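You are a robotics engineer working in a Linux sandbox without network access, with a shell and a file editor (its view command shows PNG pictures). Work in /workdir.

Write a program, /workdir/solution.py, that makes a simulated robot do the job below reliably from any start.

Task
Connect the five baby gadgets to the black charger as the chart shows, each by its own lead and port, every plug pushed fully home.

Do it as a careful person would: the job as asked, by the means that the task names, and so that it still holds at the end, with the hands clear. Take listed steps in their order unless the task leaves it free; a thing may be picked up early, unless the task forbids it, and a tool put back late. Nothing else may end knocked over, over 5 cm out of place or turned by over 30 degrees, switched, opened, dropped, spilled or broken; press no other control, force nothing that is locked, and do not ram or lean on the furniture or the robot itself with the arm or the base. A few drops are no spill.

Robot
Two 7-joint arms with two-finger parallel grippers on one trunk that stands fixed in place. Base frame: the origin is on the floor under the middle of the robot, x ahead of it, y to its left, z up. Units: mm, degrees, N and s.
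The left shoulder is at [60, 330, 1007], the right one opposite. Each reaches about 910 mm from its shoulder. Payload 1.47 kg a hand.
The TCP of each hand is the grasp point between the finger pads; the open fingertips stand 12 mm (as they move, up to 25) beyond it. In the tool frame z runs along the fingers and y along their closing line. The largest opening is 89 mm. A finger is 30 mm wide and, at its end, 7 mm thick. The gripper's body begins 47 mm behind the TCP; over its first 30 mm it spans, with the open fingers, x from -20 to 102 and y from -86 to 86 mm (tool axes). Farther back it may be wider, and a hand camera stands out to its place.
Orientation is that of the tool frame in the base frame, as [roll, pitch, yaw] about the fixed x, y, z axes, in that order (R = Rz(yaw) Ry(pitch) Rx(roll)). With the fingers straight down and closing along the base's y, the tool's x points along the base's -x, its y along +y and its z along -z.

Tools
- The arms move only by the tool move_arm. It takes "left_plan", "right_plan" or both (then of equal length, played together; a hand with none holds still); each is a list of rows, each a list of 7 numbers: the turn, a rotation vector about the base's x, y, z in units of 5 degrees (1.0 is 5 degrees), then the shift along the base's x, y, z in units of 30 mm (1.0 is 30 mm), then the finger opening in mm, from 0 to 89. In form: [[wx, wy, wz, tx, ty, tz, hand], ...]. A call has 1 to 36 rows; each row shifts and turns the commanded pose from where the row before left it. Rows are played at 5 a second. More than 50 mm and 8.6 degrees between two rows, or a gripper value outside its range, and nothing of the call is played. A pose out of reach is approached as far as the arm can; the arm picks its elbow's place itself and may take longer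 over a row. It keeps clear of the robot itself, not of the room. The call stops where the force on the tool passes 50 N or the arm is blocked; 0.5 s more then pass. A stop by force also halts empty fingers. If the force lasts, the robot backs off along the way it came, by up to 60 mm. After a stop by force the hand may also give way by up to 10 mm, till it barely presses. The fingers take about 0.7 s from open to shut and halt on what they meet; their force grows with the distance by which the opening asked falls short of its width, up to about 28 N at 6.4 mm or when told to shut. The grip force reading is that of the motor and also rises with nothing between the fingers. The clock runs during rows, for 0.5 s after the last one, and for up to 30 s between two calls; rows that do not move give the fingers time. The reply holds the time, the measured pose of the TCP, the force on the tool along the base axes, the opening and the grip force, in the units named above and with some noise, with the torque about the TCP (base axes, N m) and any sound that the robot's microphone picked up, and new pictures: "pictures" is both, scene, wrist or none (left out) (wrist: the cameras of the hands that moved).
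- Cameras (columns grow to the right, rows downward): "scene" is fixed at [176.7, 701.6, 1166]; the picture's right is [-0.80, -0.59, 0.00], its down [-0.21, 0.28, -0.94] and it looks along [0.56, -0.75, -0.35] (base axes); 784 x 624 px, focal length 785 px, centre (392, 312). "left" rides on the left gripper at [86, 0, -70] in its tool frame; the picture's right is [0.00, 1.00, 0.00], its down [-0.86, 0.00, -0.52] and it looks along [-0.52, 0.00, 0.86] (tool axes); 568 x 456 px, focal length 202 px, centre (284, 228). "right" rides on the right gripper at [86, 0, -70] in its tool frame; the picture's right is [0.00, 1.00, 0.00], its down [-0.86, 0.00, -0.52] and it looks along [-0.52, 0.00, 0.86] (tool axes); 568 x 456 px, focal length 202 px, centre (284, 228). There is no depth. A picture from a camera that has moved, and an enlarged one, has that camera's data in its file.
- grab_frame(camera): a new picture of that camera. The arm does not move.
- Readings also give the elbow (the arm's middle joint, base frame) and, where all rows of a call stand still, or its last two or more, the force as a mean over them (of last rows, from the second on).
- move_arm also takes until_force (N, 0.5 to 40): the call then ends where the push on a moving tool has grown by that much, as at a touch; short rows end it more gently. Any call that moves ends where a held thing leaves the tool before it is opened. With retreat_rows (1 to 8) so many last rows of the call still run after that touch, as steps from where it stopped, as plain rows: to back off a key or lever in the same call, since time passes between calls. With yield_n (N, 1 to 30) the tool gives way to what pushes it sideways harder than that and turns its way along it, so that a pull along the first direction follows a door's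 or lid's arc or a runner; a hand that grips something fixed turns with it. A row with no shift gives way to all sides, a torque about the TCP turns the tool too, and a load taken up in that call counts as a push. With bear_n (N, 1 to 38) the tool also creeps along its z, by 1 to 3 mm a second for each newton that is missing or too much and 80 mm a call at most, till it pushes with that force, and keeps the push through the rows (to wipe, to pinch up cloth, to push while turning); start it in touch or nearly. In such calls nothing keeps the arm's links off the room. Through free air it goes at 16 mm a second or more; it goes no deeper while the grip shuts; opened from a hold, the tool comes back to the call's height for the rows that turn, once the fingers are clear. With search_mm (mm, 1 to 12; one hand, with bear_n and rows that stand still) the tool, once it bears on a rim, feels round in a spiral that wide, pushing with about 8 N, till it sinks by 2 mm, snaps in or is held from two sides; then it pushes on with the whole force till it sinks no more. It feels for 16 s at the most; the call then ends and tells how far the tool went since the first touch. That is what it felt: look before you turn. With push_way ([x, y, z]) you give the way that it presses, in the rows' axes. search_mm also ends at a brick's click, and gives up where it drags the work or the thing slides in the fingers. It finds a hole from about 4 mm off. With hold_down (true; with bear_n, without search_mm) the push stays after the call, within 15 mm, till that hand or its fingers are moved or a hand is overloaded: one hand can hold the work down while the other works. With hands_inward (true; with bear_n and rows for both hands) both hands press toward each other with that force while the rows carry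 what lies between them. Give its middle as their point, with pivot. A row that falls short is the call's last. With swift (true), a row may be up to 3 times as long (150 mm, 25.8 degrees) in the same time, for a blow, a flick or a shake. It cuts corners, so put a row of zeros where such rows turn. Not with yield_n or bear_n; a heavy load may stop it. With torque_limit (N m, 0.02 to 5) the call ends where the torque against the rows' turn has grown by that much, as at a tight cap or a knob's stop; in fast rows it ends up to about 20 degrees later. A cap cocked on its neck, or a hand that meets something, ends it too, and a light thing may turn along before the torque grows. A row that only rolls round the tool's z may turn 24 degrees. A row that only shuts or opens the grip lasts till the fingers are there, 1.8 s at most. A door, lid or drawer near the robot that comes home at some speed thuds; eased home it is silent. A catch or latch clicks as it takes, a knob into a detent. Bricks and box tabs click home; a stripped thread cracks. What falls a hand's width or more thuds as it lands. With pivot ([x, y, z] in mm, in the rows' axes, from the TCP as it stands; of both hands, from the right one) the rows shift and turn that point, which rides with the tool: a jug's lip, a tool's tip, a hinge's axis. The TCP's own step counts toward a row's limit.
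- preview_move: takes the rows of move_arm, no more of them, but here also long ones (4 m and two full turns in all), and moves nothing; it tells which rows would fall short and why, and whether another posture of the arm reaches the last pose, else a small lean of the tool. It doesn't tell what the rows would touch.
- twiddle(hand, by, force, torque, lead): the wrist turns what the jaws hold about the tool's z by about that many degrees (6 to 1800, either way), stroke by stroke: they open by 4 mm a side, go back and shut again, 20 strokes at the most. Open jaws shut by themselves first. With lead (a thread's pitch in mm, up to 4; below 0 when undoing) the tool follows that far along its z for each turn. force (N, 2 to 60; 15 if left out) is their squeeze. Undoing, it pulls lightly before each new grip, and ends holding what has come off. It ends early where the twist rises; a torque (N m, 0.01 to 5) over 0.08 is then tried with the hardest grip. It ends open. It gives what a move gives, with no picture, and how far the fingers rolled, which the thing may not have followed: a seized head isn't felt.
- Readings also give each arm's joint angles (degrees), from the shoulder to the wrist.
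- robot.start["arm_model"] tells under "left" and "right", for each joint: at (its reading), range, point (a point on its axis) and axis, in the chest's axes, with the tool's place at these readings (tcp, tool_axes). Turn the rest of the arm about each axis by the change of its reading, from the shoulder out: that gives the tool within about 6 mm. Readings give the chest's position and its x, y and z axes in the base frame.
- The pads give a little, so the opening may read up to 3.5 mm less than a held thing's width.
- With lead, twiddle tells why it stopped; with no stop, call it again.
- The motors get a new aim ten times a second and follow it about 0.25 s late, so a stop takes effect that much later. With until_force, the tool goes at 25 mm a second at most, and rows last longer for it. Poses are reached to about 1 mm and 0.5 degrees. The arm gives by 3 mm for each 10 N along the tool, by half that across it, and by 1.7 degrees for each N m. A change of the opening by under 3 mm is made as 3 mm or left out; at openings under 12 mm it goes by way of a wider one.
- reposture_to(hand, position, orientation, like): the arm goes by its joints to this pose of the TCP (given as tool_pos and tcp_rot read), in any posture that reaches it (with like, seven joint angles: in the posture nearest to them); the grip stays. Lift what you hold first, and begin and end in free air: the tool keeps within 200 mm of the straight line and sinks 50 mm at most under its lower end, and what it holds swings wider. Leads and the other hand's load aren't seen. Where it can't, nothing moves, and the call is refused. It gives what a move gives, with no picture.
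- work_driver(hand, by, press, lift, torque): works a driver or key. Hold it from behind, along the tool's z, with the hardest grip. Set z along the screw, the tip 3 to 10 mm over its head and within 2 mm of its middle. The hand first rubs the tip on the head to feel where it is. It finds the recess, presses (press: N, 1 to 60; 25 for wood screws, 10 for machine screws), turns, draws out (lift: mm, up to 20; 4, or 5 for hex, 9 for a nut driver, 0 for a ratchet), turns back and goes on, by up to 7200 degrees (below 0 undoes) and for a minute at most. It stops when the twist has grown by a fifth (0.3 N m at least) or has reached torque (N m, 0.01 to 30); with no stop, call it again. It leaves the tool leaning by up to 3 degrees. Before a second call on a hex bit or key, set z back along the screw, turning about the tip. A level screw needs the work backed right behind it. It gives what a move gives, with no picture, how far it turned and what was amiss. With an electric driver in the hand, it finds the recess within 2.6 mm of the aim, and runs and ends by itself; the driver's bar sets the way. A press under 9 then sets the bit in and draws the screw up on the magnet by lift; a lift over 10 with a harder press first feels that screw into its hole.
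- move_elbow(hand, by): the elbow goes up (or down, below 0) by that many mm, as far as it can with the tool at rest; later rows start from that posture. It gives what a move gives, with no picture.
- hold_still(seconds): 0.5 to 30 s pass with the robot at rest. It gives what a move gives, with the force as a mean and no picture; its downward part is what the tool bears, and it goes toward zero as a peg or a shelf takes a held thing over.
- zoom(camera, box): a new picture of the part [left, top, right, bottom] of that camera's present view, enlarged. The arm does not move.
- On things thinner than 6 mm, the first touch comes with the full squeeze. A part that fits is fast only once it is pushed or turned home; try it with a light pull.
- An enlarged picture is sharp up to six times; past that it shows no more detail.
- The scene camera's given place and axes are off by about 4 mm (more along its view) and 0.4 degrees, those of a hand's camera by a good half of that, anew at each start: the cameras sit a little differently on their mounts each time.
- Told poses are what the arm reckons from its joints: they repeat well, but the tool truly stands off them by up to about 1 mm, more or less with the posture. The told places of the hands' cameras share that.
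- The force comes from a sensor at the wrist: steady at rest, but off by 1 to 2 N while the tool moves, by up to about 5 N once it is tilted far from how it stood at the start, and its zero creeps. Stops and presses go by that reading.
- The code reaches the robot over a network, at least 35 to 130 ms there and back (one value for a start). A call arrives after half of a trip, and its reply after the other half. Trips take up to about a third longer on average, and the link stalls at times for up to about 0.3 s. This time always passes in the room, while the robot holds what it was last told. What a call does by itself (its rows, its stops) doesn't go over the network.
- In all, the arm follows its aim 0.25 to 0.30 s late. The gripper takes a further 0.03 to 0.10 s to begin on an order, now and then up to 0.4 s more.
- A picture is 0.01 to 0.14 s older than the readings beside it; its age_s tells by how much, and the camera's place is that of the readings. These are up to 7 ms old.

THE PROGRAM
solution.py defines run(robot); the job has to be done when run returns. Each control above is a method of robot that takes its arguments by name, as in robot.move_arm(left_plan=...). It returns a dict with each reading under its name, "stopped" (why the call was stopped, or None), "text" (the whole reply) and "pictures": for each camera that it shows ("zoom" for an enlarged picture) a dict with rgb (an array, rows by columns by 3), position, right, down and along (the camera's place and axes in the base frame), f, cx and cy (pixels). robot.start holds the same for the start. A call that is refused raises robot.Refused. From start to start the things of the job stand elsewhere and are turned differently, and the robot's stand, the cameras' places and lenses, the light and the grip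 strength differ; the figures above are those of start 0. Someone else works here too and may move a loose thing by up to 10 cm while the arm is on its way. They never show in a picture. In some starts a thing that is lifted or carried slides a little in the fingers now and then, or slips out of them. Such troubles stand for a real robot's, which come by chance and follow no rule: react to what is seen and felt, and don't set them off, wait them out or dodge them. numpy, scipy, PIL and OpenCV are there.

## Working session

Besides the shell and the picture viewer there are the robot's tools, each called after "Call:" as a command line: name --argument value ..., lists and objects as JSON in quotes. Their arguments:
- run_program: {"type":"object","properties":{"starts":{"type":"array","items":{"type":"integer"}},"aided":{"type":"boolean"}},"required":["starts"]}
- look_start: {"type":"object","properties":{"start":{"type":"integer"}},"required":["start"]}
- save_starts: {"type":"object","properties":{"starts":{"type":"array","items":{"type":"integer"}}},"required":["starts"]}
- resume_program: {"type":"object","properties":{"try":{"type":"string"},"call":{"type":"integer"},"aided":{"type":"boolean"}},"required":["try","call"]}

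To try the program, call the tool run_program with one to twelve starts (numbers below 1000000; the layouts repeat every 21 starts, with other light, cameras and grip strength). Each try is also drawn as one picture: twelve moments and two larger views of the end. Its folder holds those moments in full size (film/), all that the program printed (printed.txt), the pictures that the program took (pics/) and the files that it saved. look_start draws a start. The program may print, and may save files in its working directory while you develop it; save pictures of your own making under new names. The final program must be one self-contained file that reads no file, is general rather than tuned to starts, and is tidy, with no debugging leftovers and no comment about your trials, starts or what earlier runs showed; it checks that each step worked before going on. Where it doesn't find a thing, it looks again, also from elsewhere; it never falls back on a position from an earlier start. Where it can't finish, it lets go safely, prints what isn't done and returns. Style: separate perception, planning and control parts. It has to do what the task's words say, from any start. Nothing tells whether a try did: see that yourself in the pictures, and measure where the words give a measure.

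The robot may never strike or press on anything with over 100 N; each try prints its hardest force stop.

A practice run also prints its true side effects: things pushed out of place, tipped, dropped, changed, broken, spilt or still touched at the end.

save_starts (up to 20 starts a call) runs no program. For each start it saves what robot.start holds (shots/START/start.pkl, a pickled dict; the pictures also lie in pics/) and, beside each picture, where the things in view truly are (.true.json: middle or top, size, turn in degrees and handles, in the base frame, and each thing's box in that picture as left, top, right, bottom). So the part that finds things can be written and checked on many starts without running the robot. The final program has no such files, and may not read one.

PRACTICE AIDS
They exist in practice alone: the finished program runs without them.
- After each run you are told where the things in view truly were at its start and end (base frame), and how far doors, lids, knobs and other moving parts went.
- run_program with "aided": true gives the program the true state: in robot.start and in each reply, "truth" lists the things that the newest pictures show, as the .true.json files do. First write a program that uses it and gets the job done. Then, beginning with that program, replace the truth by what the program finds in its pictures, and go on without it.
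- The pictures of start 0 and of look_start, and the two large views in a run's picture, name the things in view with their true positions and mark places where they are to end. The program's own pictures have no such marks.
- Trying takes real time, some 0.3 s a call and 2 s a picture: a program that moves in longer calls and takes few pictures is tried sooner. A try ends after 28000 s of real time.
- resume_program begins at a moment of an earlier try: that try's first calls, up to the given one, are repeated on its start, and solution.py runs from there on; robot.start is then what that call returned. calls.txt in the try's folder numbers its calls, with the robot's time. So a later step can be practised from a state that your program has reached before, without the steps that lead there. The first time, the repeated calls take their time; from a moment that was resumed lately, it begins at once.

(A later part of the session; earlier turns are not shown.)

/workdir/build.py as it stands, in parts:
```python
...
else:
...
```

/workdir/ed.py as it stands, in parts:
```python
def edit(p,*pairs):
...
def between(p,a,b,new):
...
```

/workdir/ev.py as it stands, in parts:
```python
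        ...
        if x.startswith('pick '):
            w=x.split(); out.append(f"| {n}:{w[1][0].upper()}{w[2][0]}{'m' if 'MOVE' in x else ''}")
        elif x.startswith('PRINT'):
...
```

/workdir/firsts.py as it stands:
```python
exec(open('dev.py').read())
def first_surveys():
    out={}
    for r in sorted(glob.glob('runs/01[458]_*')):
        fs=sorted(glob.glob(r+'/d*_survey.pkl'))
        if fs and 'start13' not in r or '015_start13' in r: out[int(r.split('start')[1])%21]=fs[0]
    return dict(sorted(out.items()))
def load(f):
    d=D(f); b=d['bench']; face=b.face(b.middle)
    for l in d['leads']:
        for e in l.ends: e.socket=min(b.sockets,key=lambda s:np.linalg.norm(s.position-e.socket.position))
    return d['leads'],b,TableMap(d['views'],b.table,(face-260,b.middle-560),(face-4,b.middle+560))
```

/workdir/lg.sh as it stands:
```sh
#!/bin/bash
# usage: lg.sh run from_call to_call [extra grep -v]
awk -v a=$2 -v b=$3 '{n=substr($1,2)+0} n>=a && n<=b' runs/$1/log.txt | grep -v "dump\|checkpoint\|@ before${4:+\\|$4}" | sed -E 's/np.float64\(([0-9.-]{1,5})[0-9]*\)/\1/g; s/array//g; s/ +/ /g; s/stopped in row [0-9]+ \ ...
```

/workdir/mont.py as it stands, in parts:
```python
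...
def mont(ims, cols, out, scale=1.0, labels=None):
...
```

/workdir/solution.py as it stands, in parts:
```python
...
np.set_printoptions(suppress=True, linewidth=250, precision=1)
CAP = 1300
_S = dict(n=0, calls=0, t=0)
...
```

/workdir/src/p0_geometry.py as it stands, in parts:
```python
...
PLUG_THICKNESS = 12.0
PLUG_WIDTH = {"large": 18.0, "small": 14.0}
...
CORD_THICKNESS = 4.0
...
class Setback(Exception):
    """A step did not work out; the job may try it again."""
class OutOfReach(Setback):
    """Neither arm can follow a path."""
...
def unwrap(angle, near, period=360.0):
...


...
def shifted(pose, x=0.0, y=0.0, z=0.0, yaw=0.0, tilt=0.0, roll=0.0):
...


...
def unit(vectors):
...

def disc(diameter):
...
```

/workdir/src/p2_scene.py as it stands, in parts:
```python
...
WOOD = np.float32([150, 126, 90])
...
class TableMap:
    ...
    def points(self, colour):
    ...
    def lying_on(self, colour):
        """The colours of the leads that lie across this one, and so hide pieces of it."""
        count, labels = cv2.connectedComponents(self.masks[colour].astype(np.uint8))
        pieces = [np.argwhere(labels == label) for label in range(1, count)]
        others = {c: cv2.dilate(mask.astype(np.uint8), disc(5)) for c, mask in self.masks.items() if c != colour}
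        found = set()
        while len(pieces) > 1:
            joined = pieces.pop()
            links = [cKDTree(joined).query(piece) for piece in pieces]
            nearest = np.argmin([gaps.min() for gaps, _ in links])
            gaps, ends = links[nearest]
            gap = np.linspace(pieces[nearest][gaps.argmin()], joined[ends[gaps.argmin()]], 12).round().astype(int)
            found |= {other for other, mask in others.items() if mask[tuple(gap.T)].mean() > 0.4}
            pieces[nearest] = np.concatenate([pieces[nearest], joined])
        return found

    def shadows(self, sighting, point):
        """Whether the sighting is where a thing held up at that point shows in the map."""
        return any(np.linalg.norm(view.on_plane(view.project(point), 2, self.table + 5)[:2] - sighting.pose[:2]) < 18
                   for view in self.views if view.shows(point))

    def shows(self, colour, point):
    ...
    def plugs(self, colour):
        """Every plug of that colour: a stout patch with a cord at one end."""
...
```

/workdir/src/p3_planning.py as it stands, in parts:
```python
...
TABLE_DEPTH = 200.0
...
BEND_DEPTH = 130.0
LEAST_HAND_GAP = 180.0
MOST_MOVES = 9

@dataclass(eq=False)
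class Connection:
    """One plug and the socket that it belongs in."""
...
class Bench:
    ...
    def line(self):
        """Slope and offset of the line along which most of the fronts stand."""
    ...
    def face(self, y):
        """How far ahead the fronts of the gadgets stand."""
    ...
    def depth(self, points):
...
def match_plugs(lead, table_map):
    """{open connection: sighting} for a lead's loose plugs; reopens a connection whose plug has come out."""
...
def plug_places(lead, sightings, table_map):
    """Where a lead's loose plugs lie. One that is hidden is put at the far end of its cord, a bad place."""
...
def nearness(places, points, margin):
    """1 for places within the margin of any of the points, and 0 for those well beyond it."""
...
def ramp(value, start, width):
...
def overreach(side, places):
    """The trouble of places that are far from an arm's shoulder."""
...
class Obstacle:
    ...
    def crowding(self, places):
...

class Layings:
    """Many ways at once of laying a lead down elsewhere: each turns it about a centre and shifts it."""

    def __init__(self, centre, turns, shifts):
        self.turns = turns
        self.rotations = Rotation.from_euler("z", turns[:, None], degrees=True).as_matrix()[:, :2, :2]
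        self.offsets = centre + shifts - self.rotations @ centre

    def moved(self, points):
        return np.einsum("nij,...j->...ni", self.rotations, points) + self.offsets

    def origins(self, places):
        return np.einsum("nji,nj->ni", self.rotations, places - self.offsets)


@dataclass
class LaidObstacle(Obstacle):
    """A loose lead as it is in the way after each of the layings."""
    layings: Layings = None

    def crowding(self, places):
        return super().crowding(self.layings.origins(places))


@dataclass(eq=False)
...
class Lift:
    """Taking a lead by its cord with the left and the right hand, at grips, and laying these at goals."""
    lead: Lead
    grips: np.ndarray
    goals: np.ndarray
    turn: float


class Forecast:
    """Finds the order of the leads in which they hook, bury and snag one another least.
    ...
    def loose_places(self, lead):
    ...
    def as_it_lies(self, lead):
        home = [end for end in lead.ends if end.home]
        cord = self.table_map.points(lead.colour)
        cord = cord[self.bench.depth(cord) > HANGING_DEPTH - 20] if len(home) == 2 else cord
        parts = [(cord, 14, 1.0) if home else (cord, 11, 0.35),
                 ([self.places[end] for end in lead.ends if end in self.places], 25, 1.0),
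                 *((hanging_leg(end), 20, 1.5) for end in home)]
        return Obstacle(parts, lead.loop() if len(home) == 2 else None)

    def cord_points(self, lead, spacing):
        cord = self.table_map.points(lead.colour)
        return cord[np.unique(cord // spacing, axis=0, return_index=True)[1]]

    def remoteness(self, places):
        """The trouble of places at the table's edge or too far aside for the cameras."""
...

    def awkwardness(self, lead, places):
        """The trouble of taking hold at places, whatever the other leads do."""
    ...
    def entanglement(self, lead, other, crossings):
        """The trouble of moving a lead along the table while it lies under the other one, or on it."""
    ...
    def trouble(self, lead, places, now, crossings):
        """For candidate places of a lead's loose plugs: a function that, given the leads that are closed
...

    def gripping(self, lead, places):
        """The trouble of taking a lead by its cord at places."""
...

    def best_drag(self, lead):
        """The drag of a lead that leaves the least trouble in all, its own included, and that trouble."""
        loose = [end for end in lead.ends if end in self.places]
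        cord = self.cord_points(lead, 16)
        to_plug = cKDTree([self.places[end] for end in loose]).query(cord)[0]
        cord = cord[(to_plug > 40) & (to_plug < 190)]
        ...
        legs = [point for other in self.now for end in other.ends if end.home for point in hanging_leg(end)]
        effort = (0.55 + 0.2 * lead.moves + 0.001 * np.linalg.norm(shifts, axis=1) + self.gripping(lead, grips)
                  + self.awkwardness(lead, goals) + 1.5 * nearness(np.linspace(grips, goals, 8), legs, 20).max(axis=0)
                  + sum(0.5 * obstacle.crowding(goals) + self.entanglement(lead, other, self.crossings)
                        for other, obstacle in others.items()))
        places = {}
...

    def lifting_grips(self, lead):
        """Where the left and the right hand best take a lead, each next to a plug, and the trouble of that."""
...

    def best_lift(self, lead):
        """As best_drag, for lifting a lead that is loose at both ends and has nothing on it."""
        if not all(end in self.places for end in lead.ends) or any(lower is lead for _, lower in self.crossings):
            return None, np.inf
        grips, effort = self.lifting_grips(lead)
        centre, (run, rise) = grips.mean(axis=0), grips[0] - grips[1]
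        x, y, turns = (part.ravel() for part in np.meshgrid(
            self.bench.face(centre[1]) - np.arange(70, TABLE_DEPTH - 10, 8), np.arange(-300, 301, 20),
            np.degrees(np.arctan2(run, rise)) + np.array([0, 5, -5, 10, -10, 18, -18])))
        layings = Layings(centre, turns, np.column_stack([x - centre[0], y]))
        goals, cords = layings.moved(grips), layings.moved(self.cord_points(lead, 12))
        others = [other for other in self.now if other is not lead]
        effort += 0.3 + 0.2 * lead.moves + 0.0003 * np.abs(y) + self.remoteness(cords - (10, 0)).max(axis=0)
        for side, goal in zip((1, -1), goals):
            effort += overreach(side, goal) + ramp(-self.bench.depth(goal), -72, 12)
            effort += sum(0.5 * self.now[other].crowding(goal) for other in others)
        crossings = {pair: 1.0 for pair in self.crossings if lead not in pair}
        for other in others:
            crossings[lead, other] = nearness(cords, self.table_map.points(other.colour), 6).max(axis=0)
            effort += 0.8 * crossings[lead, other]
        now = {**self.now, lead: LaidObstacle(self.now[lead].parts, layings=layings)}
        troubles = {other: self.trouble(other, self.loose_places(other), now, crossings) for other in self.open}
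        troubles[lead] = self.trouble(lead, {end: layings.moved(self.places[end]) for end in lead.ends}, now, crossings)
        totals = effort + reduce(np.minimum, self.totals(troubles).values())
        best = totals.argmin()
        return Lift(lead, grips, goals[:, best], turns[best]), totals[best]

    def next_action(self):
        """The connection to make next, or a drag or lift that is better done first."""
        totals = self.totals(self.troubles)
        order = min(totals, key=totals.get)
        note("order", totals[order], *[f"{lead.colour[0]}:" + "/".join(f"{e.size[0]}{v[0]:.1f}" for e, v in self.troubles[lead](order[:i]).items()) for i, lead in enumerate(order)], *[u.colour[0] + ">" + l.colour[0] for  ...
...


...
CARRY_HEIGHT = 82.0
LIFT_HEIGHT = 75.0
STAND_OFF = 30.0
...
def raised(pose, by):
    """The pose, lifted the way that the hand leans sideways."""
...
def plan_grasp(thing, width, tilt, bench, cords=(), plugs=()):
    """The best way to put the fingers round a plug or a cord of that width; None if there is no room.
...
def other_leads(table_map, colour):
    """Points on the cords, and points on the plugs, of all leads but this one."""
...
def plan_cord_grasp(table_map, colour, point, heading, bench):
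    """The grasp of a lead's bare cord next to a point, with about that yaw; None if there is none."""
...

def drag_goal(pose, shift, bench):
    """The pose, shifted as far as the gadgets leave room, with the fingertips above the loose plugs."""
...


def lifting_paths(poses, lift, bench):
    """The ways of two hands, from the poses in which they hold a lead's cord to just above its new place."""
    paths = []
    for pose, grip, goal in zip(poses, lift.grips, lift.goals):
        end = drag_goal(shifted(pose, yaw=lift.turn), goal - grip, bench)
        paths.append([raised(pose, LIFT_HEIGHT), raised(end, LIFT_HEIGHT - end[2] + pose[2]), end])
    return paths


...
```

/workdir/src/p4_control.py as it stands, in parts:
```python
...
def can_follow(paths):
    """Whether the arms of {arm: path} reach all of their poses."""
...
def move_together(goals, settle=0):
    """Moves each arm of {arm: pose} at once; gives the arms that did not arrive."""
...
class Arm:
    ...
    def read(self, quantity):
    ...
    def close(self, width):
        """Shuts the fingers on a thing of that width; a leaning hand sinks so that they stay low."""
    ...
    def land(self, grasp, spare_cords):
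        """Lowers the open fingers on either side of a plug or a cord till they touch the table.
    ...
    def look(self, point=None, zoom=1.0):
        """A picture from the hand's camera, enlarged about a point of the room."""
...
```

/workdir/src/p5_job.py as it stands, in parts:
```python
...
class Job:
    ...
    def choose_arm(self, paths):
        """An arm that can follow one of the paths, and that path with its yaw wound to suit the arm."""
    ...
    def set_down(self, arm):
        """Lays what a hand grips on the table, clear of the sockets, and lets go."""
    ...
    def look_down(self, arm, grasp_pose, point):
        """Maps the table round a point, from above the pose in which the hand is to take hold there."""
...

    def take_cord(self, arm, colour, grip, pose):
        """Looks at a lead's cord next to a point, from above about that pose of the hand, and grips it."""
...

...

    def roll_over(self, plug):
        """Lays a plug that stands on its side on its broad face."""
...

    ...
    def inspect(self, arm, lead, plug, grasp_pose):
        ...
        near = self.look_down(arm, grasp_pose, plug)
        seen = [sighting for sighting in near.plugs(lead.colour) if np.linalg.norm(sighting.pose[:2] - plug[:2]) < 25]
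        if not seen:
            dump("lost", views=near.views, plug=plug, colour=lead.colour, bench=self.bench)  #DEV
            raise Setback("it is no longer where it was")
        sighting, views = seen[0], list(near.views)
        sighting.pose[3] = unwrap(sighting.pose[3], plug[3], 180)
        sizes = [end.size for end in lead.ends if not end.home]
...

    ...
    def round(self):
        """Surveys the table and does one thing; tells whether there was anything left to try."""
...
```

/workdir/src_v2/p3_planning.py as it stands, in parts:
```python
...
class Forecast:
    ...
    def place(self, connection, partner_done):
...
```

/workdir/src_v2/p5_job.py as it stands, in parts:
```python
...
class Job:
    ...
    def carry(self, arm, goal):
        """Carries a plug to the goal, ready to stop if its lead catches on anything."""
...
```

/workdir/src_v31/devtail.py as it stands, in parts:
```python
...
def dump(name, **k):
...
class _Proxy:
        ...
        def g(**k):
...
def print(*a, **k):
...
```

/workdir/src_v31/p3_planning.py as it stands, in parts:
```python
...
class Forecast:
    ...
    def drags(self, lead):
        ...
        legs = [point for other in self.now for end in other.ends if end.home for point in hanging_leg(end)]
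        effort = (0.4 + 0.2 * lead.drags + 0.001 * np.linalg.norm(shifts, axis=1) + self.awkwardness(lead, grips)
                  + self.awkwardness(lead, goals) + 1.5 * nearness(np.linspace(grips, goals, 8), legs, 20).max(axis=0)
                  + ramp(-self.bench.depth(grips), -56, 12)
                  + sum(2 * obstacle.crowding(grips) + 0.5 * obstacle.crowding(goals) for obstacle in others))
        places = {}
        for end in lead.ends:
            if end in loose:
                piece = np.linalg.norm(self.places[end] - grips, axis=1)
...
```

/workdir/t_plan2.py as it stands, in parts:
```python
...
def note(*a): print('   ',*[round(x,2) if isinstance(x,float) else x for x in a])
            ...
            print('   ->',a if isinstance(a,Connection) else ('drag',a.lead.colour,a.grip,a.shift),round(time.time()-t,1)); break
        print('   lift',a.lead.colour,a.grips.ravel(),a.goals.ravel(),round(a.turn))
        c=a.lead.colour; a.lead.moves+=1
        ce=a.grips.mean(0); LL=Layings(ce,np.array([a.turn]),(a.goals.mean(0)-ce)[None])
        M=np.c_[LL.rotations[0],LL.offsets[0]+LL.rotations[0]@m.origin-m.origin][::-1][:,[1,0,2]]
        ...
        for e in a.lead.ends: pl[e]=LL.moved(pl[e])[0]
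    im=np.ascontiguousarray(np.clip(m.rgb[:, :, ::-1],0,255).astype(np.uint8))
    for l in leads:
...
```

```bash
cd /workdir; cat > t.py <<'E'
exec(open('firsts.py').read())
np.set_printoptions(precision=1,suppress=True)
F=first_surveys()
for k,c in ((5,'blue'),(16,'green'),(18,'green')):
    leads,b,m=load(F[k]); print(k)
    for l in leads: l.moves=0
    s={e:x for l in leads for e,x in match_plugs(l,m).items()}
    pl={e:p for l in leads for e,p in plug_places(l,s,m).items()}
    f=Forecast(leads,pl,m,b); l=[l for l in leads if l.colour==c][0]
    cord=f.cord_points(l,6); cord=cord[np.argsort(-cord[:,1])]; cord=cord[np.unique(-cord[:,1]//24,return_index=True)[1]]
    room=cKDTree(np.concatenate([m.points(o.colour) for o in leads if o is not l])).query(cord)[0]
    print([pl[e].round() for e in l.ends])
    print(' '.join(f"{p[1]:.0f}:d{b.depth(p):.0f},r{r:.0f}" for p,r in zip(cord,room)))
E
python t.py
```

```text
5
[array([579., -59.]), array([615., 363.])]
373:d80,r71 355:d70,r69 331:d76,r53 307:d78,r29 286:d76,r11 260:d82,r3 235:d88,r4 211:d88,r7 189:d89,r6 163:d88,r5 139:d92,r9 115:d94,r7 91:d95,r5 67:d102,r5 43:d107,r7 19:d107,r8 -5:d107,r8 -29:d109,r9 -53:d113,r12 -72:d113,r10
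16
[array([538., 210.]), array([ 599., -200.])]
223:d157,r36 216:d163,r42 192:d144,r22 168:d130,r9 143:d120,r4 118:d114,r4 96:d104,r1 71:d91,r15 43:d86,r11 19:d82,r20 -5:d83,r21 -29:d80,r27 -53:d80,r29 -77:d82,r13 -101:d81,r12 -125:d82,r20 -149:d85,r21 -173:d89,r27 -197:d90,r31 -216:d88,r31
18
[array([577., 160.]), array([ 600., -259.])]
174:d120,r50 162:d121,r50 138:d115,r45 114:d112,r43 90:d113,r44 66:d118,r48 47:d116,r41 23:d104,r24 -6:d95,r9 -25:d92,r3 -54:d85,r10 -78:d84,r18 -100:d81,r19 -126:d80,r10 -150:d82,r8 -174:d82,r5 -198:d84,r4 -222:d87,r2 -246:d90,r9 -268:d84,r18
```

```bash
cd /workdir; cat > e.py <<'E'
from ed import *
between('p3_planning.py','    def gripping(self','    def best_drag(','')
edit('p3_planning.py','''self.gripping(lead, grips)
                  + self.awkwardness(lead, goals) + 1.5 * nearness(np.linspace(grips, goals, 8), legs, 20).max(axis=0)
                  + sum(0.5 * obstacle.crowding(goals) + self.entanglement(lead, other, self.crossings)
                        for other, obstacle in others.items()))''','''self.awkwardness(lead, grips)
                  + self.awkwardness(lead, goals) + 1.5 * nearness(np.linspace(grips, goals, 8), legs, 20).max(axis=0)
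                  + ramp(-self.bench.depth(grips), -56, 12))
        for other, obstacle in others.items():
            effort += (2 * obstacle.crowding(grips) + 0.5 * obstacle.crowding(goals)
                       + 1.5 * nearness(grips, self.table_map.points(other.colour), 4)
                       + self.entanglement(lead, other, self.crossings))''',
'''    """Taking a lead by its cord with the left and the right hand, at grips, and laying these at goals."""''',
'''    """Taking a lead by its plugs, at grips, with the left and the right hand, and laying them at goals."""''',
'''from the poses in which they hold a lead's cord to just above its new place''','''from the poses in which they hold a lead's plugs to just above their new places''',
'LIFT_HEIGHT = 75.0','LIFT_HEIGHT = 90.0','LEAST_HAND_GAP = 180.0','LEAST_HAND_GAP = 220.0')
between('p3_planning.py','    def lifting_grips(self','    def best_lift(','')
edit('p3_planning.py','''        grips, effort = self.lifting_grips(lead)
''','''        grips = np.array(sorted((self.places[end] for end in lead.ends), key=lambda place: -place[1]))
''','''        effort += 0.3 + 0.2 * lead.moves + 0.0003 * np.abs(y) + self.remoteness(cords - (10, 0)).max(axis=0)
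        for side, goal in zip((1, -1), goals):
            effort += overreach(side, goal) + ramp(-self.bench.depth(goal), -72, 12)
            effort += sum(0.5 * self.now[other].crowding(goal) for other in others)
''','''        effort = (0.3 + 0.2 * lead.moves + 0.0003 * np.abs(y) + ramp(-rise, -LEAST_HAND_GAP, 10)
                  + self.remoteness(cords - (10, 0)).max(axis=0))
        for side, grip, goal in zip((1, -1), grips[:, None], goals):
            effort += self.awkwardness(lead, grip) + overreach(side, grip) + overreach(side, goal)
            effort += ramp(-self.bench.depth(goal), -72, 12)
            effort += sum(0.7 * self.now[other].crowding(grip) + 0.5 * self.now[other].crowding(goal) for other in others)
''',
'''def drag_goal(pose''','''def plan_lifting_grasp(table_map, colour, point, heading, bench):
    """The upright grasp of a lead's plug next to a point, with about that yaw; None if there is none."""
    seen = table_map.plug_near(colour, point)
    if seen is None:
        return None
    plug = np.array([*seen.pose[:3], unwrap(seen.pose[3], heading, 180), 0, 0])
    return plan_grasp(plug, seen.breadth, 0, bench, *other_leads(table_map, colour))


def drag_goal(pose''')
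edit('p2_scene.py','''        return found


def table_height''','''        return found

    def plug_near(self, colour, point):
        return next((plug for plug in self.plugs(colour) if np.linalg.norm(plug.pose[:2] - point[:2]) < 25), None)


def table_height''')
between('p5_job.py','    def take_cord(self','    def roll_over(','''    def take(self, arm, planner, colour, grip, pose, widths):
        """Looks at a lead round a point, from above about that pose, and grips it as the planner says."""
        self.attempted = grip
        near = self.look_down(arm, pose, np.append(grip, self.bench.table))
        grasp = planner(near, colour, grip, pose[3], self.bench)
        if grasp is None:
            dump("lost", views=near.views, plug=grip, colour=colour, bench=self.bench)  #DEV
            raise Setback("there is no place to take hold")
        arm.land(grasp, spare_cords=widths[0] > CORD_THICKNESS)
        arm.close(np.mean(widths))
        note("  took", arm.width)  #DEV
        if not widths[0] < arm.width < widths[1]:
            arm.grip(grasp.opening)
            raise Setback("the fingers are not closed on it alone")

    def drag(self, drag, table_map):
        """Takes a lead by its cord and shifts it over the table."""
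        bench, colour = self.bench, drag.lead.colour
        self.attempted = drag.grip
        grasps = [plan_cord_grasp(table_map, colour, drag.grip, heading, bench) for heading in (0, 180)]
        arm, (_, pose, _) = self.choose_arm([[raised(grasp.pose, 170), grasp.pose, drag_goal(grasp.pose, drag.shift, bench)]
                                             for grasp in grasps if grasp])
        note("pick", "Drag", colour, arm.name, drag.grip, drag.shift, pose)  #DEV
        self.take(arm, plan_cord_grasp, colour, drag.grip, pose, (0.5, CORD_THICKNESS + 2))
        carry({arm: [drag_goal(arm.pose, (0, 0), bench), drag_goal(arm.pose, drag.shift, bench)]})
        self.set_down(arm)

    def lift(self, lift, table_map):
        """Takes a lead by both plugs, with the cameras turned outward, and lays it down elsewhere."""
        bench, colour, arms = self.bench, lift.lead.colour, list(self.arms.values())
        note("pick", "Hoist", colour, "both", lift.grips.ravel(), lift.goals.ravel(), lift.turn)  #DEV
        poses = []
        for arm, grip in zip(arms, lift.grips):
            self.attempted = grip
            grasp = plan_lifting_grasp(table_map, colour, grip, 270 * arm.side, bench)
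            if grasp is None:
                raise Setback("there is no place to take hold")
            poses.append(grasp.pose)
        if not can_follow({arm: [raised(pose, 170), pose, *path]
                           for arm, pose, path in zip(arms, poses, lifting_paths(poses, lift, bench))}):
            raise OutOfReach("the hands can't lift it together")
        if move_together({arm: raised(pose, 170) for arm, pose in zip(arms, poses)}):
            raise Setback("the hands did not get above it")
        for arm, grip, pose in zip(arms, lift.grips, poses):
            self.take(arm, plan_lifting_grasp, colour, grip, pose, (PLUG_THICKNESS - 2, PLUG_WIDTH["large"] + 3))
        carry(dict(zip(arms, lifting_paths([arm.pose for arm in arms], lift, bench))))
        dump("lifted", views=[arm.look() for arm in arms])  #DEV
        for arm in arms:
            self.set_down(arm)

''')
edit('p5_job.py','''        seen = [sighting for sighting in near.plugs(lead.colour) if np.linalg.norm(sighting.pose[:2] - plug[:2]) < 25]
        if not seen:
''','''        sighting, views = near.plug_near(lead.colour, plug), list(near.views)
        if sighting is None:
''','''        sighting, views = seen[0], list(near.views)
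''','')
E
python e.py; python t_plan2.py "(5,13,16,18,8,14,1)" 2>&1 | cut -c1-150
```

```text
5
    order [9.] y:l4.4/s4.1 b:l1.7/s1.1 r:l1.2/s0.8 g:l4.6/s3.2 p:l0.2/s0.1 g>y b>y b>g
      options Lb6.84 Lp9.45
   lift blue [615. 363. 579. -59.] [508. 464. 508.  41.] 5
    order [4.] y:l2.4/s2.1 r:l1.2/s0.8 g:l3.4/s1.2 p:l0.3/s0.6 b:l0.0/s0.0 g>y
      options Lg1.78
   lift green [ 599.  263.  581. -158.] [ 574.   62.  538. -357.] -3
    order [1.] y:l0.4/s0.1 r:l0.6/s0.8 p:l0.3/s0.7 g:l0.1/s0.6 b:l0.0/s0.0
      options Lr1.17 Dr1.31
   -> small yellow plug 5.5
13
    order [10.] b:l4.8/s4.5 r:l0.5/s0.8 g:l1.9/s3.1 y:l2.9/s3.2 p:l0.2/s0.1 g>y g>b y>b
      options Lg3.92 Dr9.74
   lift green [ 621.  133.  559. -284.] [ 564.   15.  564. -406.] 8
    order [3.] y:l1.1/s1.1 b:l1.9/s1.3 r:l0.3/s0.8 g:l0.1/s0.6 p:l0.2/s0.1 y>b
      options Ly2.34
   lift yellow [558. 315. 606.  29.] [523. 355. 573.  69.] 0
    order [1.] b:l0.8/s0.2 y:l0.4/s0.9 r:l0.3/s0.8 g:l0.1/s0.6 p:l0.2/s0.1
      options Lb1.04 Db1.21
   lift blue [ 612.  228.  602. -195.] [612. 428. 612.   5.] 1
    order [0.] y:l0.0/s0.4 b:l0.0/s0.0 r:l0.3/s0.8 g:l0.1/s0.6 p:l0.2/s0.1
      options
   -> large yellow plug 5.6
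16
    order [4.] y:l0.3/s0.4 b:l2.7/s2.1 r:l1.4/s1.0 g:l2.9/s0.6 p:l0.0/s0.0 g>b
      options Lg3.86 Dr4.21
   lift green [ 538.  210.  599. -200.] [ 524.  -68.  524. -483.] -8
    order [2.] y:l0.0/s0.2 b:l0.7/s0.1 r:l0.2/s0.8 g:l1.5/s1.7 p:l0.0/s0.0 g>p
      options Lb2.14
   -> large yellow plug 4.3
18
    order [7.] y:l0.5/s1.3 b:l1.4/s0.9 r:l2.2/s2.8 g:l3.7/s2.9 p:l0.3/s0.1 b>g g>r
      options Lb5.36 Db6.69 Lp6.85
   lift blue [ 607.  254.  576. -163.] [524. 434. 524.  16.] 4
    order [3.] r:l2.2/s2.8 g:l0.2/s0.1 y:l0.4/s1.2 b:l0.4/s0.5 p:l0.3/s0.1 g>r
      options Lg1.78 Dp3.42
   lift green [ 577.  160.  600. -259.] [ 599.  259.  562. -159.] -8
    order [1.] r:l0.2/s0.8 g:l0.7/s0.2 y:l0.4/s1.2 b:l0.4/s0.5 p:l0.3/s0.1
      options Dp1.49
   -> large red plug 6.3
8
    order [5.] y:l0.3/s0.3 b:l2.0/s1.1 r:l0.7/s0.9 g:l2.9/s3.2 p:l0.6/s0.1 b>g
      options Ly5.16 Lb3.75 Lp5.27
   lift blue [ 582.  238.  600. -183.] [604. 438. 567.  17.] -7
    order [3.] y:l0.3/s0.3 r:l0.7/s0.9 g:l1.7/s1.5 b:l0.2/s0.4 p:l0.6/s0.1
      options Ly2.70 Dy2.21 Lg2.67 Dg2.29 Lp3.07
   -> ('drag', 'yellow', array([623., 208.]), array([-90,  80])) 5.2
14
    order [2.] y:l0.1/s0.4 b:l1.1/s0.4 r:l0.3/s1.7 g:l3.5/s0.9 p:l0.1/s0.1
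      options Lg1.70 Dg1.83 Lp1.90
   lift green [ 535.  265.  591. -156.] [ 548.   87.  548. -338.] -8
    order [1.] y:l0.1/s0.4 b:l0.7/s0.2 r:l0.2/s1.7 g:l0.2/s0.7 p:l0.1/s0.1
      options Lb0.84
   -> large yellow plug 5.8
1
    order [7.] r:l2.0/s1.1 y:l0.1/s0.2 g:l3.5/s2.2 b:l3.9/s4.6 p:l0.1/s0.1 r>b g>b
      options Dy6.91 Lg5.72 Dg7.21
   lift green [ 636.  258.  594. -165.] [560. 379. 560. -46.] 6
    order [3.] y:l0.1/s0.2 b:l2.7/s2.2 r:l0.1/s0.4 p:l0.3/s0.1 g:l0.7/s0.3 r>b
      options
   -> large yellow plug 4.9
```

```bash
cd /workdir; cat > e.py <<'E'
from ed import *
edit('p2_scene.py','''    def shadows(self, sighting, point):''','''    def slack(self, colour, first, last):
        """How much longer a lead is, at the least, than the straight line between its plugs."""
        span, (x, y) = np.linalg.norm(last - first), unit(last - first)
        along, aside = ((self.points(colour) - first) @ [(x, -y), (y, x)]).T
        course = [(at, np.median(aside[np.abs(along - at) < 5])) for at in np.linspace(0, span, int(span / 20) + 2)
                  if np.sum(np.abs(along - at) < 5) > 15]
        steps = np.diff(np.reshape(course, (-1, 2)), axis=0)
        return np.sum(np.linalg.norm(steps, axis=1) - steps[:, 0])

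    def shadows(self, sighting, point):''')
between('p3_planning.py','class Layings:','@dataclass(eq=False)\nclass Drag:','''class Layings:
    """Many ways at once of laying down a straight lead that runs along y: each turns and shifts it."""

    def __init__(self, centres, slants):
        self.centres = centres
        self.rotations = Rotation.from_euler("z", slants[:, None], degrees=True).as_matrix()[:, :2, :2]

    def laid(self, points):
        return np.einsum("nij,...j->...ni", self.rotations, points) + self.centres

    def origins(self, places):
        return np.einsum("nji,nj->ni", self.rotations, places - self.centres)


@dataclass
class LaidObstacle(Obstacle):
    """A straight lead as it is in the way after each of the layings."""
    layings: Layings = None

    def crowding(self, places):
        return super().crowding(self.layings.origins(places))


''')
edit('p3_planning.py','''    goals: np.ndarray
    turn: float''','''    goals: np.ndarray
    slant: float''','''    for pose, grip, goal in zip(poses, lift.grips, lift.goals):
        end = drag_goal(shifted(pose, yaw=lift.turn), goal - grip, bench)
''','''    for pose, grip, goal in zip(poses, lift.grips, lift.goals):
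        end = drag_goal(shifted(pose, yaw=unwrap(90 + lift.slant, pose[3], 180) - pose[3]), goal - grip, bench)
''')
between('p3_planning.py','    def best_lift(','    def next_action(','''    def best_lift(self, lead):
        """As best_drag, for lifting a lead that is loose at both ends, with nothing on it, and laying it straight."""
        if not all(end in self.places for end in lead.ends) or any(lower is lead for _, lower in self.crossings):
            return None, np.inf
        ends = sorted(lead.ends, key=lambda end: -self.places[end][1])
        grips = np.array([self.places[end] for end in ends])
        length = np.linalg.norm(grips[0] - grips[1]) + np.clip(self.table_map.slack(lead.colour, *grips) - 1.5, 0, 30)
        straight = np.linspace((0, length / 2), (0, -length / 2), 60)
        depths, ys, slants = (part.ravel() for part in np.meshgrid(
            np.arange(70, TABLE_DEPTH - 10, 8), self.bench.middle + np.arange(-360, 361, 20), (0, 3, -3, 7, -7, 12, -12)))
        layings = Layings(np.column_stack([self.bench.face(ys) - depths, ys]), slants)
        cords = layings.laid(straight)
        others = [other for other in self.now if other is not lead]
        effort = (0.3 + 0.2 * lead.moves + 0.0003 * np.abs(ys - grips[:, 1].mean())
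                  + ramp(grips[1, 1] - grips[0, 1], -LEAST_HAND_GAP, 10) + self.remoteness(cords - (10, 0)).max(axis=0))
        for side, grip, goal in zip((1, -1), grips[:, None], cords[[0, -1]]):
            effort += self.awkwardness(lead, grip) + overreach(side, grip) + overreach(side, goal)
            effort += ramp(-self.bench.depth(goal), -72, 12)
            effort += sum(0.7 * self.now[other].crowding(grip) + 0.5 * self.now[other].crowding(goal) for other in others)
        crossings = {pair: 1.0 for pair in self.crossings if lead not in pair}
        for other in others:
            crossings[lead, other] = nearness(cords[::2], self.table_map.points(other.colour), 7).max(axis=0)
            effort += 0.8 * crossings[lead, other]
        now = {**self.now, lead: LaidObstacle([(straight, 14, 0.35), (straight[[0, -1]], 25, 1.0)], layings=layings)}
        troubles = {other: self.trouble(other, self.loose_places(other), now, crossings) for other in self.open}
        troubles[lead] = self.trouble(lead, dict(zip(ends, cords[[0, -1]])), now, crossings)
        totals = effort + reduce(np.minimum, self.totals(troubles).values())
        best = totals.argmin()
        return Lift(lead, grips, cords[[0, -1], best], slants[best]), totals[best]

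''')
between('p3_planning.py','    def cord_points(','    def remoteness(','')
edit('p3_planning.py','''        cord = self.cord_points(lead, 16)
''','''        cord = self.table_map.points(lead.colour)
        cord = cord[np.unique(cord // 16, axis=0, return_index=True)[1]]
''')
edit('p5_job.py','lift.goals.ravel(), lift.turn)','lift.goals.ravel(), lift.slant, np.linalg.norm(np.diff(lift.goals, axis=0)) - np.linalg.norm(np.diff(lift.grips, axis=0)))')
E
python e.py; python - <<'E'
s=open('t_plan2.py').read()
a=s.index("        ce=a.grips"); b=s.index("    im=np.asc")
s=s[:a]+'''        old=m.masks[c]; col=np.median(m.rgb[old],axis=0); new=np.zeros(old.shape,np.uint8); g=(a.goals-m.origin)[:,::-1]; u=unit(g[0]-g[1])
        P=lambda p:tuple(np.round(p).astype(int).tolist())
        cv2.line(new,P(g[0]),P(g[1]),1,4)
        for p in g: cv2.line(new,P(p-7*u),P(p+7*u),1,15)
        new=new>0; m.rgb[cv2.dilate(old.astype(np.uint8),disc(5))>0]=WOOD*0.9; m.rgb[new]=col
        for o in m.masks: m.masks[o]=m.masks[o]&~new
        m.masks[c]=new
        for e,p in zip(sorted(a.lead.ends,key=lambda e:-pl[e][1]),a.goals): pl[e]=p
'''+s[b:]
s=s.replace("round(a.turn))","round(a.slant),round(np.linalg.norm(np.diff(a.goals,axis=0))-np.linalg.norm(np.diff(a.grips,axis=0)),1))")
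open('t_plan2.py','w').write(s)
E
python t_plan2.py "(5,13,16,18,8,1)" 2>&1 | grep -v options | cut -c1-150
```

```text
5
    order [9.] y:l4.4/s4.1 b:l1.7/s1.1 r:l1.2/s0.8 g:l4.6/s3.2 p:l0.2/s0.1 g>y b>y b>g
   lift blue [615. 363. 579. -59.] [ 559.   66.  537. -356.] -3 -0.0
    order [5.] y:l2.4/s2.1 r:l1.3/s0.8 g:l3.4/s1.2 b:l1.9/s1.2 p:l0.2/s0.1 g>y
   lift green [ 599.  263.  581. -158.] [ 516.  185.  516. -236.] 0 0.0
    order [2.] y:l0.4/s0.1 b:l0.7/s0.5 r:l0.2/s0.8 g:l1.1/s2.1 p:l0.2/s0.1 g>p
   -> small yellow plug 4.0
13
    order [10.] b:l4.8/s4.5 r:l0.5/s0.8 g:l1.9/s3.1 y:l2.9/s3.2 p:l0.2/s0.1 g>y g>b y>b
   lift green [ 621.  133.  559. -284.] [ 556.   38.  556. -386.] 0 2.5
    order [3.] y:l1.0/s1.0 b:l1.9/s1.3 r:l0.3/s0.8 g:l0.1/s0.4 p:l0.2/s0.1 y>b
   lift yellow [558. 315. 606.  29.] [516. 432. 516. 140.] 0 1.0
    order [1.] b:l0.8/s0.2 r:l0.3/s0.8 g:l0.1/s0.4 p:l0.2/s0.1 y:l0.5/s0.7
   lift blue [ 612.  228.  602. -195.] [604. 398. 604. -25.] 0 -0.0
    order [1.] y:l0.1/s0.7 b:l0.0/s0.0 r:l0.3/s0.8 g:l0.1/s0.4 p:l0.2/s0.1
   -> large yellow plug 3.7
16
    order [4.] y:l0.3/s0.4 b:l2.7/s2.1 r:l1.4/s1.0 g:l2.9/s0.6 p:l0.0/s0.0 g>b
   lift green [ 538.  210.  599. -200.] [504. 427. 556.   6.] 7 9.7
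    order [1.] y:l0.0/s0.2 b:l0.7/s0.2 r:l0.2/s0.8 p:l0.0/s0.4 g:l1.9/s0.4
   -> large yellow plug 4.0
18
    order [7.] y:l0.5/s1.3 b:l1.4/s0.9 r:l2.2/s2.8 g:l3.7/s2.9 p:l0.3/s0.1 b>g g>r
   lift blue [ 607.  254.  576. -163.] [528. 442. 550.  20.] 3 4.1
    order [3.] r:l2.2/s2.8 g:l0.2/s0.1 y:l0.4/s1.2 b:l0.0/s0.3 p:l0.3/s0.1 g>r
   lift green [ 577.  160.  600. -259.] [ 599.  263.  577. -160.] -3 4.3
    order [1.] r:l0.2/s0.8 g:l0.7/s0.2 y:l0.4/s1.2 b:l0.0/s0.3 p:l0.3/s0.1
   -> large red plug 4.2
8
    order [5.] y:l0.3/s0.3 b:l2.0/s1.1 r:l0.7/s0.9 g:l2.9/s3.2 p:l0.6/s0.1 b>g
   lift blue [ 582.  238.  600. -183.] [582. 450. 560.  28.] -3 1.2
    order [3.] y:l0.3/s0.3 r:l0.7/s0.9 g:l1.7/s1.5 b:l0.0/s0.3 p:l0.6/s0.1
   lift yellow [634. 305. 624.  12.] [515. 446. 515. 152.] 0 0.6
    order [1.] r:l0.7/s0.9 g:l0.1/s0.0 y:l0.2/s0.8 b:l0.0/s0.3 p:l0.6/s0.1
   -> large red plug 4.2
1
    order [7.] r:l2.0/s1.1 y:l0.1/s0.2 g:l3.5/s2.2 b:l3.9/s4.6 p:l0.1/s0.1 g>b r>b
   lift green [ 636.  258.  594. -165.] [ 560.  173.  560. -252.] 0 0.4
    order [3.] y:l0.1/s0.2 b:l2.7/s2.2 r:l0.1/s0.4 p:l0.3/s0.2 g:l0.0/s0.0 r>b
   -> large yellow plug 4.4
```

```bash
cd /workdir; python build.py; sed -i 's/^CAP = 1300/CAP = 190/' solution.py
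```

```text
2227 lines
```

Call:
run_program --starts '[60,58]'

```text
start 60: the program ran to its end; ended at 194 s after 128 calls; force stops 0; side effects: none; picture: runs/020_start60/film.png
truly, at the start (base frame, mm): yellow lead middle [648.0, 229.0, 743.0]; large yellow plug middle [646.0, 81.0, 746.0], turned 179.0 degrees; small yellow plug middle [650.0, 375.0, 746.0], turned -1.0 degrees; blue lead middle [607.0, 45.0, 744.0]; large blue plug middle [574.0, -164.0, 746.0], turned 171.0 degrees; small blue plug middle [606.0, 255.0, 746.0], turned 11.0 degrees; green lead middle [596.0, -48.0, 743.0]; large green plug middle [576.0, 162.0, 746.0], turned -2.0 degrees; small green plug middle [598.0, -257.0, 746.0], turned 172.0 degrees; red lead middle [601.0, -213.0, 743.0]; large red plug middle [636.0, -70.0, 746.0], turned -13.0 degrees; small red plug middle [566.0, -357.0, 746.0], turned 166.0 degrees; purple lead middle [515.0, -133.0, 743.0]; large purple plug middle [512.0, 89.0, 746.0], turned 1.0 degrees; small purple plug middle [518.0, -355.0, 746.0], turned -179.0 degrees; sound machine middle [726.0, 202.0, 781.0], turned -90.0 degrees
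truly, at the end (base frame, mm): yellow lead middle [648.0, 229.0, 743.0]; large yellow plug middle [646.0, 81.0, 746.0], turned 179.0 degrees; small yellow plug middle [650.0, 375.0, 746.0], turned -1.0 degrees; blue lead middle [536.0, 232.0, 743.0]; large blue plug middle [547.0, 20.0, 746.0], turned -177.0 degrees; small blue plug middle [527.0, 444.0, 746.0], turned 3.0 degrees; green lead middle [586.0, 53.0, 743.0]; large green plug middle [599.0, 265.0, 746.0], turned -3.0 degrees; small green plug middle [575.0, -158.0, 746.0], turned 177.0 degrees; red lead middle [602.0, -213.0, 743.0]; large red plug middle [636.0, -69.0, 746.0], turned -13.0 degrees; small red plug middle [567.0, -357.0, 746.0], turned 165.0 degrees; purple lead middle [515.0, -133.0, 743.0]; large purple plug middle [512.0, 89.0, 746.0], turned 1.0 degrees; small purple plug middle [518.0, -355.0, 746.0], turned -179.0 degrees; night light middle [727.0, 314.0, 809.0], turned -90.0 degrees

start 58: the program ran to its end; ended at 206 s after 129 calls; force stops 0; side effects: none; picture: runs/020_start58/film.png
truly, at the start (base frame, mm): yellow lead middle [630.0, 201.0, 743.0]; large yellow plug middle [625.0, 53.0, 746.0], turned 178.0 degrees; small yellow plug middle [635.0, 347.0, 746.0], turned -2.0 degrees; blue lead middle [577.0, 80.0, 743.0]; large blue plug middle [576.0, -132.0, 746.0], turned 176.0 degrees; small blue plug middle [564.0, 292.0, 746.0], turned 3.0 degrees; green lead middle [596.0, 9.0, 744.0]; large green plug middle [539.0, 211.0, 746.0], turned 27.0 degrees; small green plug middle [598.0, -199.0, 746.0], turned 172.0 degrees; red lead middle [633.0, -242.0, 743.0]; large red plug middle [628.0, -95.0, 746.0], turned 2.0 degrees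; small red plug middle [637.0, -390.0, 746.0], turned -178.0 degrees; purple lead middle [522.0, -187.0, 743.0]; large purple plug middle [519.0, 36.0, 746.0], turned 1.0 degrees; small purple plug middle [525.0, -408.0, 746.0], turned -179.0 degrees; stroller fan middle [689.0, -234.0, 820.0], turned -89.0 degrees
truly, at the end (base frame, mm): yellow lead middle [593.0, 189.0, 756.0]; large yellow plug middle [674.0, 105.0, 778.0], turned -90.0 degrees; small yellow plug middle [613.0, 321.0, 746.0], turned -27.0 degrees; blue lead middle [577.0, 80.0, 743.0]; large blue plug middle [576.0, -132.0, 746.0], turned 176.0 degrees; small blue plug middle [564.0, 292.0, 746.0], turned 3.0 degrees; green lead middle [528.0, 218.0, 743.0]; large green plug middle [504.0, 428.0, 746.0], turned 7.0 degrees; small green plug middle [554.0, 8.0, 746.0], turned -173.0 degrees; red lead middle [633.0, -242.0, 743.0]; large red plug middle [628.0, -95.0, 746.0], turned 2.0 degrees; small red plug middle [637.0, -390.0, 746.0], turned -178.0 degrees; purple lead middle [522.0, -187.0, 743.0]; large purple plug middle [519.0, 36.0, 746.0], turned 1.0 degrees; small purple plug middle [525.0, -408.0, 746.0], turned -179.0 degrees; five-port charger middle [727.0, 29.0, 777.0], turned -90.0 degrees
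```

```bash
cd /workdir; ./lg.sh 020_start60 55 130 "sockets\|options" | cut -c1-170 | head -24; cat > t.py <<'E'
exec(open('firsts.py').read())
ims=[]
for f in sorted(glob.glob('runs/020_start60/d*_survey.pkl'))[1:3]+sorted(glob.glob('runs/020_start58/d*_survey.pkl'))[1:2]:
    leads,b,m=load(f); ims.append(np.clip(m.rgb[::-1,::-1,::-1],0,255).astype(np.uint8)[:215])
mont(ims,1,'v/a.png',0.9,['60a','60b','58'])
E
python t.py
```

```text
[56 80s] reposture left [5.5 4.9 7.3 103.2 0.5 76.9 -167.3] 79.8
[61 81s] survey ly[647, 82, -88]21 sy[651, 373, 84]17 lb[576, -164, -99]17 sb[607, 253, 100]14 lg[577, 160, 86]18 sg[600, -259, -98]14 lr[637, -71, 77]18 sr[568, -358, -1
[61 81s] order [6.5] y:l0.4/s1.4 b:l1.4/s0.9 r:l2.3/s2.8 g:l3.8/s2.9 p:l0.3/s0.1 b>g g>r
[61 81s] pick Hoist blue both [606.9 253.1 576. -163.7] [527.4 442. 549.4 20.6] 3 4.08
[68 100s] touch True 0.19 0.5 [-0.5 0. 0.3] ([605.4, 255.6, 764.4, 281. , 0. , 0. ]), opening=26.42, cost=0.0, over_cord=np.False_)
[70 102s] took 14.0
[75 109s] touch True 0.99 0.5 [0.1 0. 0.2] ([574.7, -167.7, 764.4, -278.4, 0. , 0. ]), opening=29.61, cost=0.0, over_cord=np.False_)
[77 111s] took 17.9
[97 144s] survey ly[647, 82, -88]21 sy[651, 374, 87]17 lb[547, 19, -88]18 sb[527, 443, 95]14 lg[577, 160, 87]18 sg[600, -259, -98]14 lr[637, -72, 78]18 sr[568, -358, -104
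[97 144s] order [2.8] r:l2.2/s2.8 g:l0.2/s0.1 y:l0.3/s1.3 b:l0.0/s0.3 p:l0.3/s0.1 g>r
[97 144s] pick Hoist green both [576.7 159.7 599.7 -259.2] [599.1 262.9 576.9 -160.2] -3 4.1
[104 159s] touch True 0.09 0.35 [-0.5 0.3 0.5] ([575.6, 163.1, 764.4, 266.6, 0. , 0. ]), opening=30.41, cost=0.0, over_cord=np.False_)
[106 161s] took 17.9
[111 167s] touch True 4.39 0.75 [-0.3 -0.3 0.9] ([598.5, -261.5, 764.4, -277.9, 0. , 0. ]), opening=26.04, cost=5.722, over_cord=np.True_)
[113 170s] took 14.0
[128 194s] PRINT time cap
```

View /workdir/v/a.png

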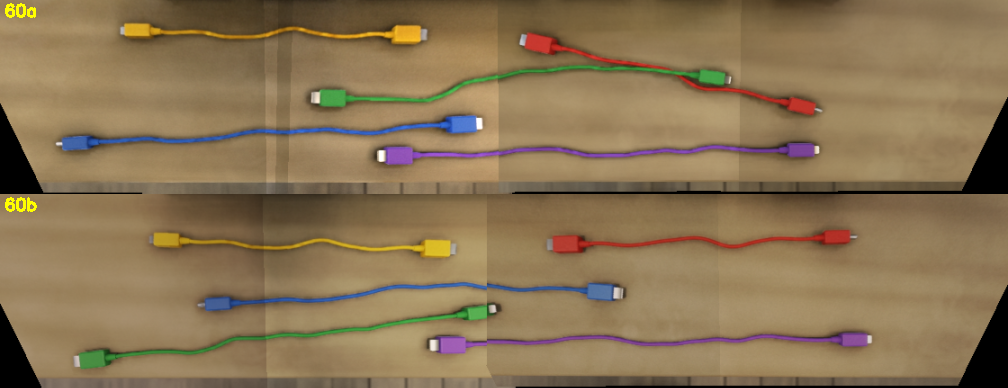

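```bash
cd /workdir; python build.py; rm -rf src_v32; cp -r src src_v32; sed -i "s/w\[1\]\[0\].upper()/w[1][0].upper()/" ev.py
```

```text
2227 lines
```

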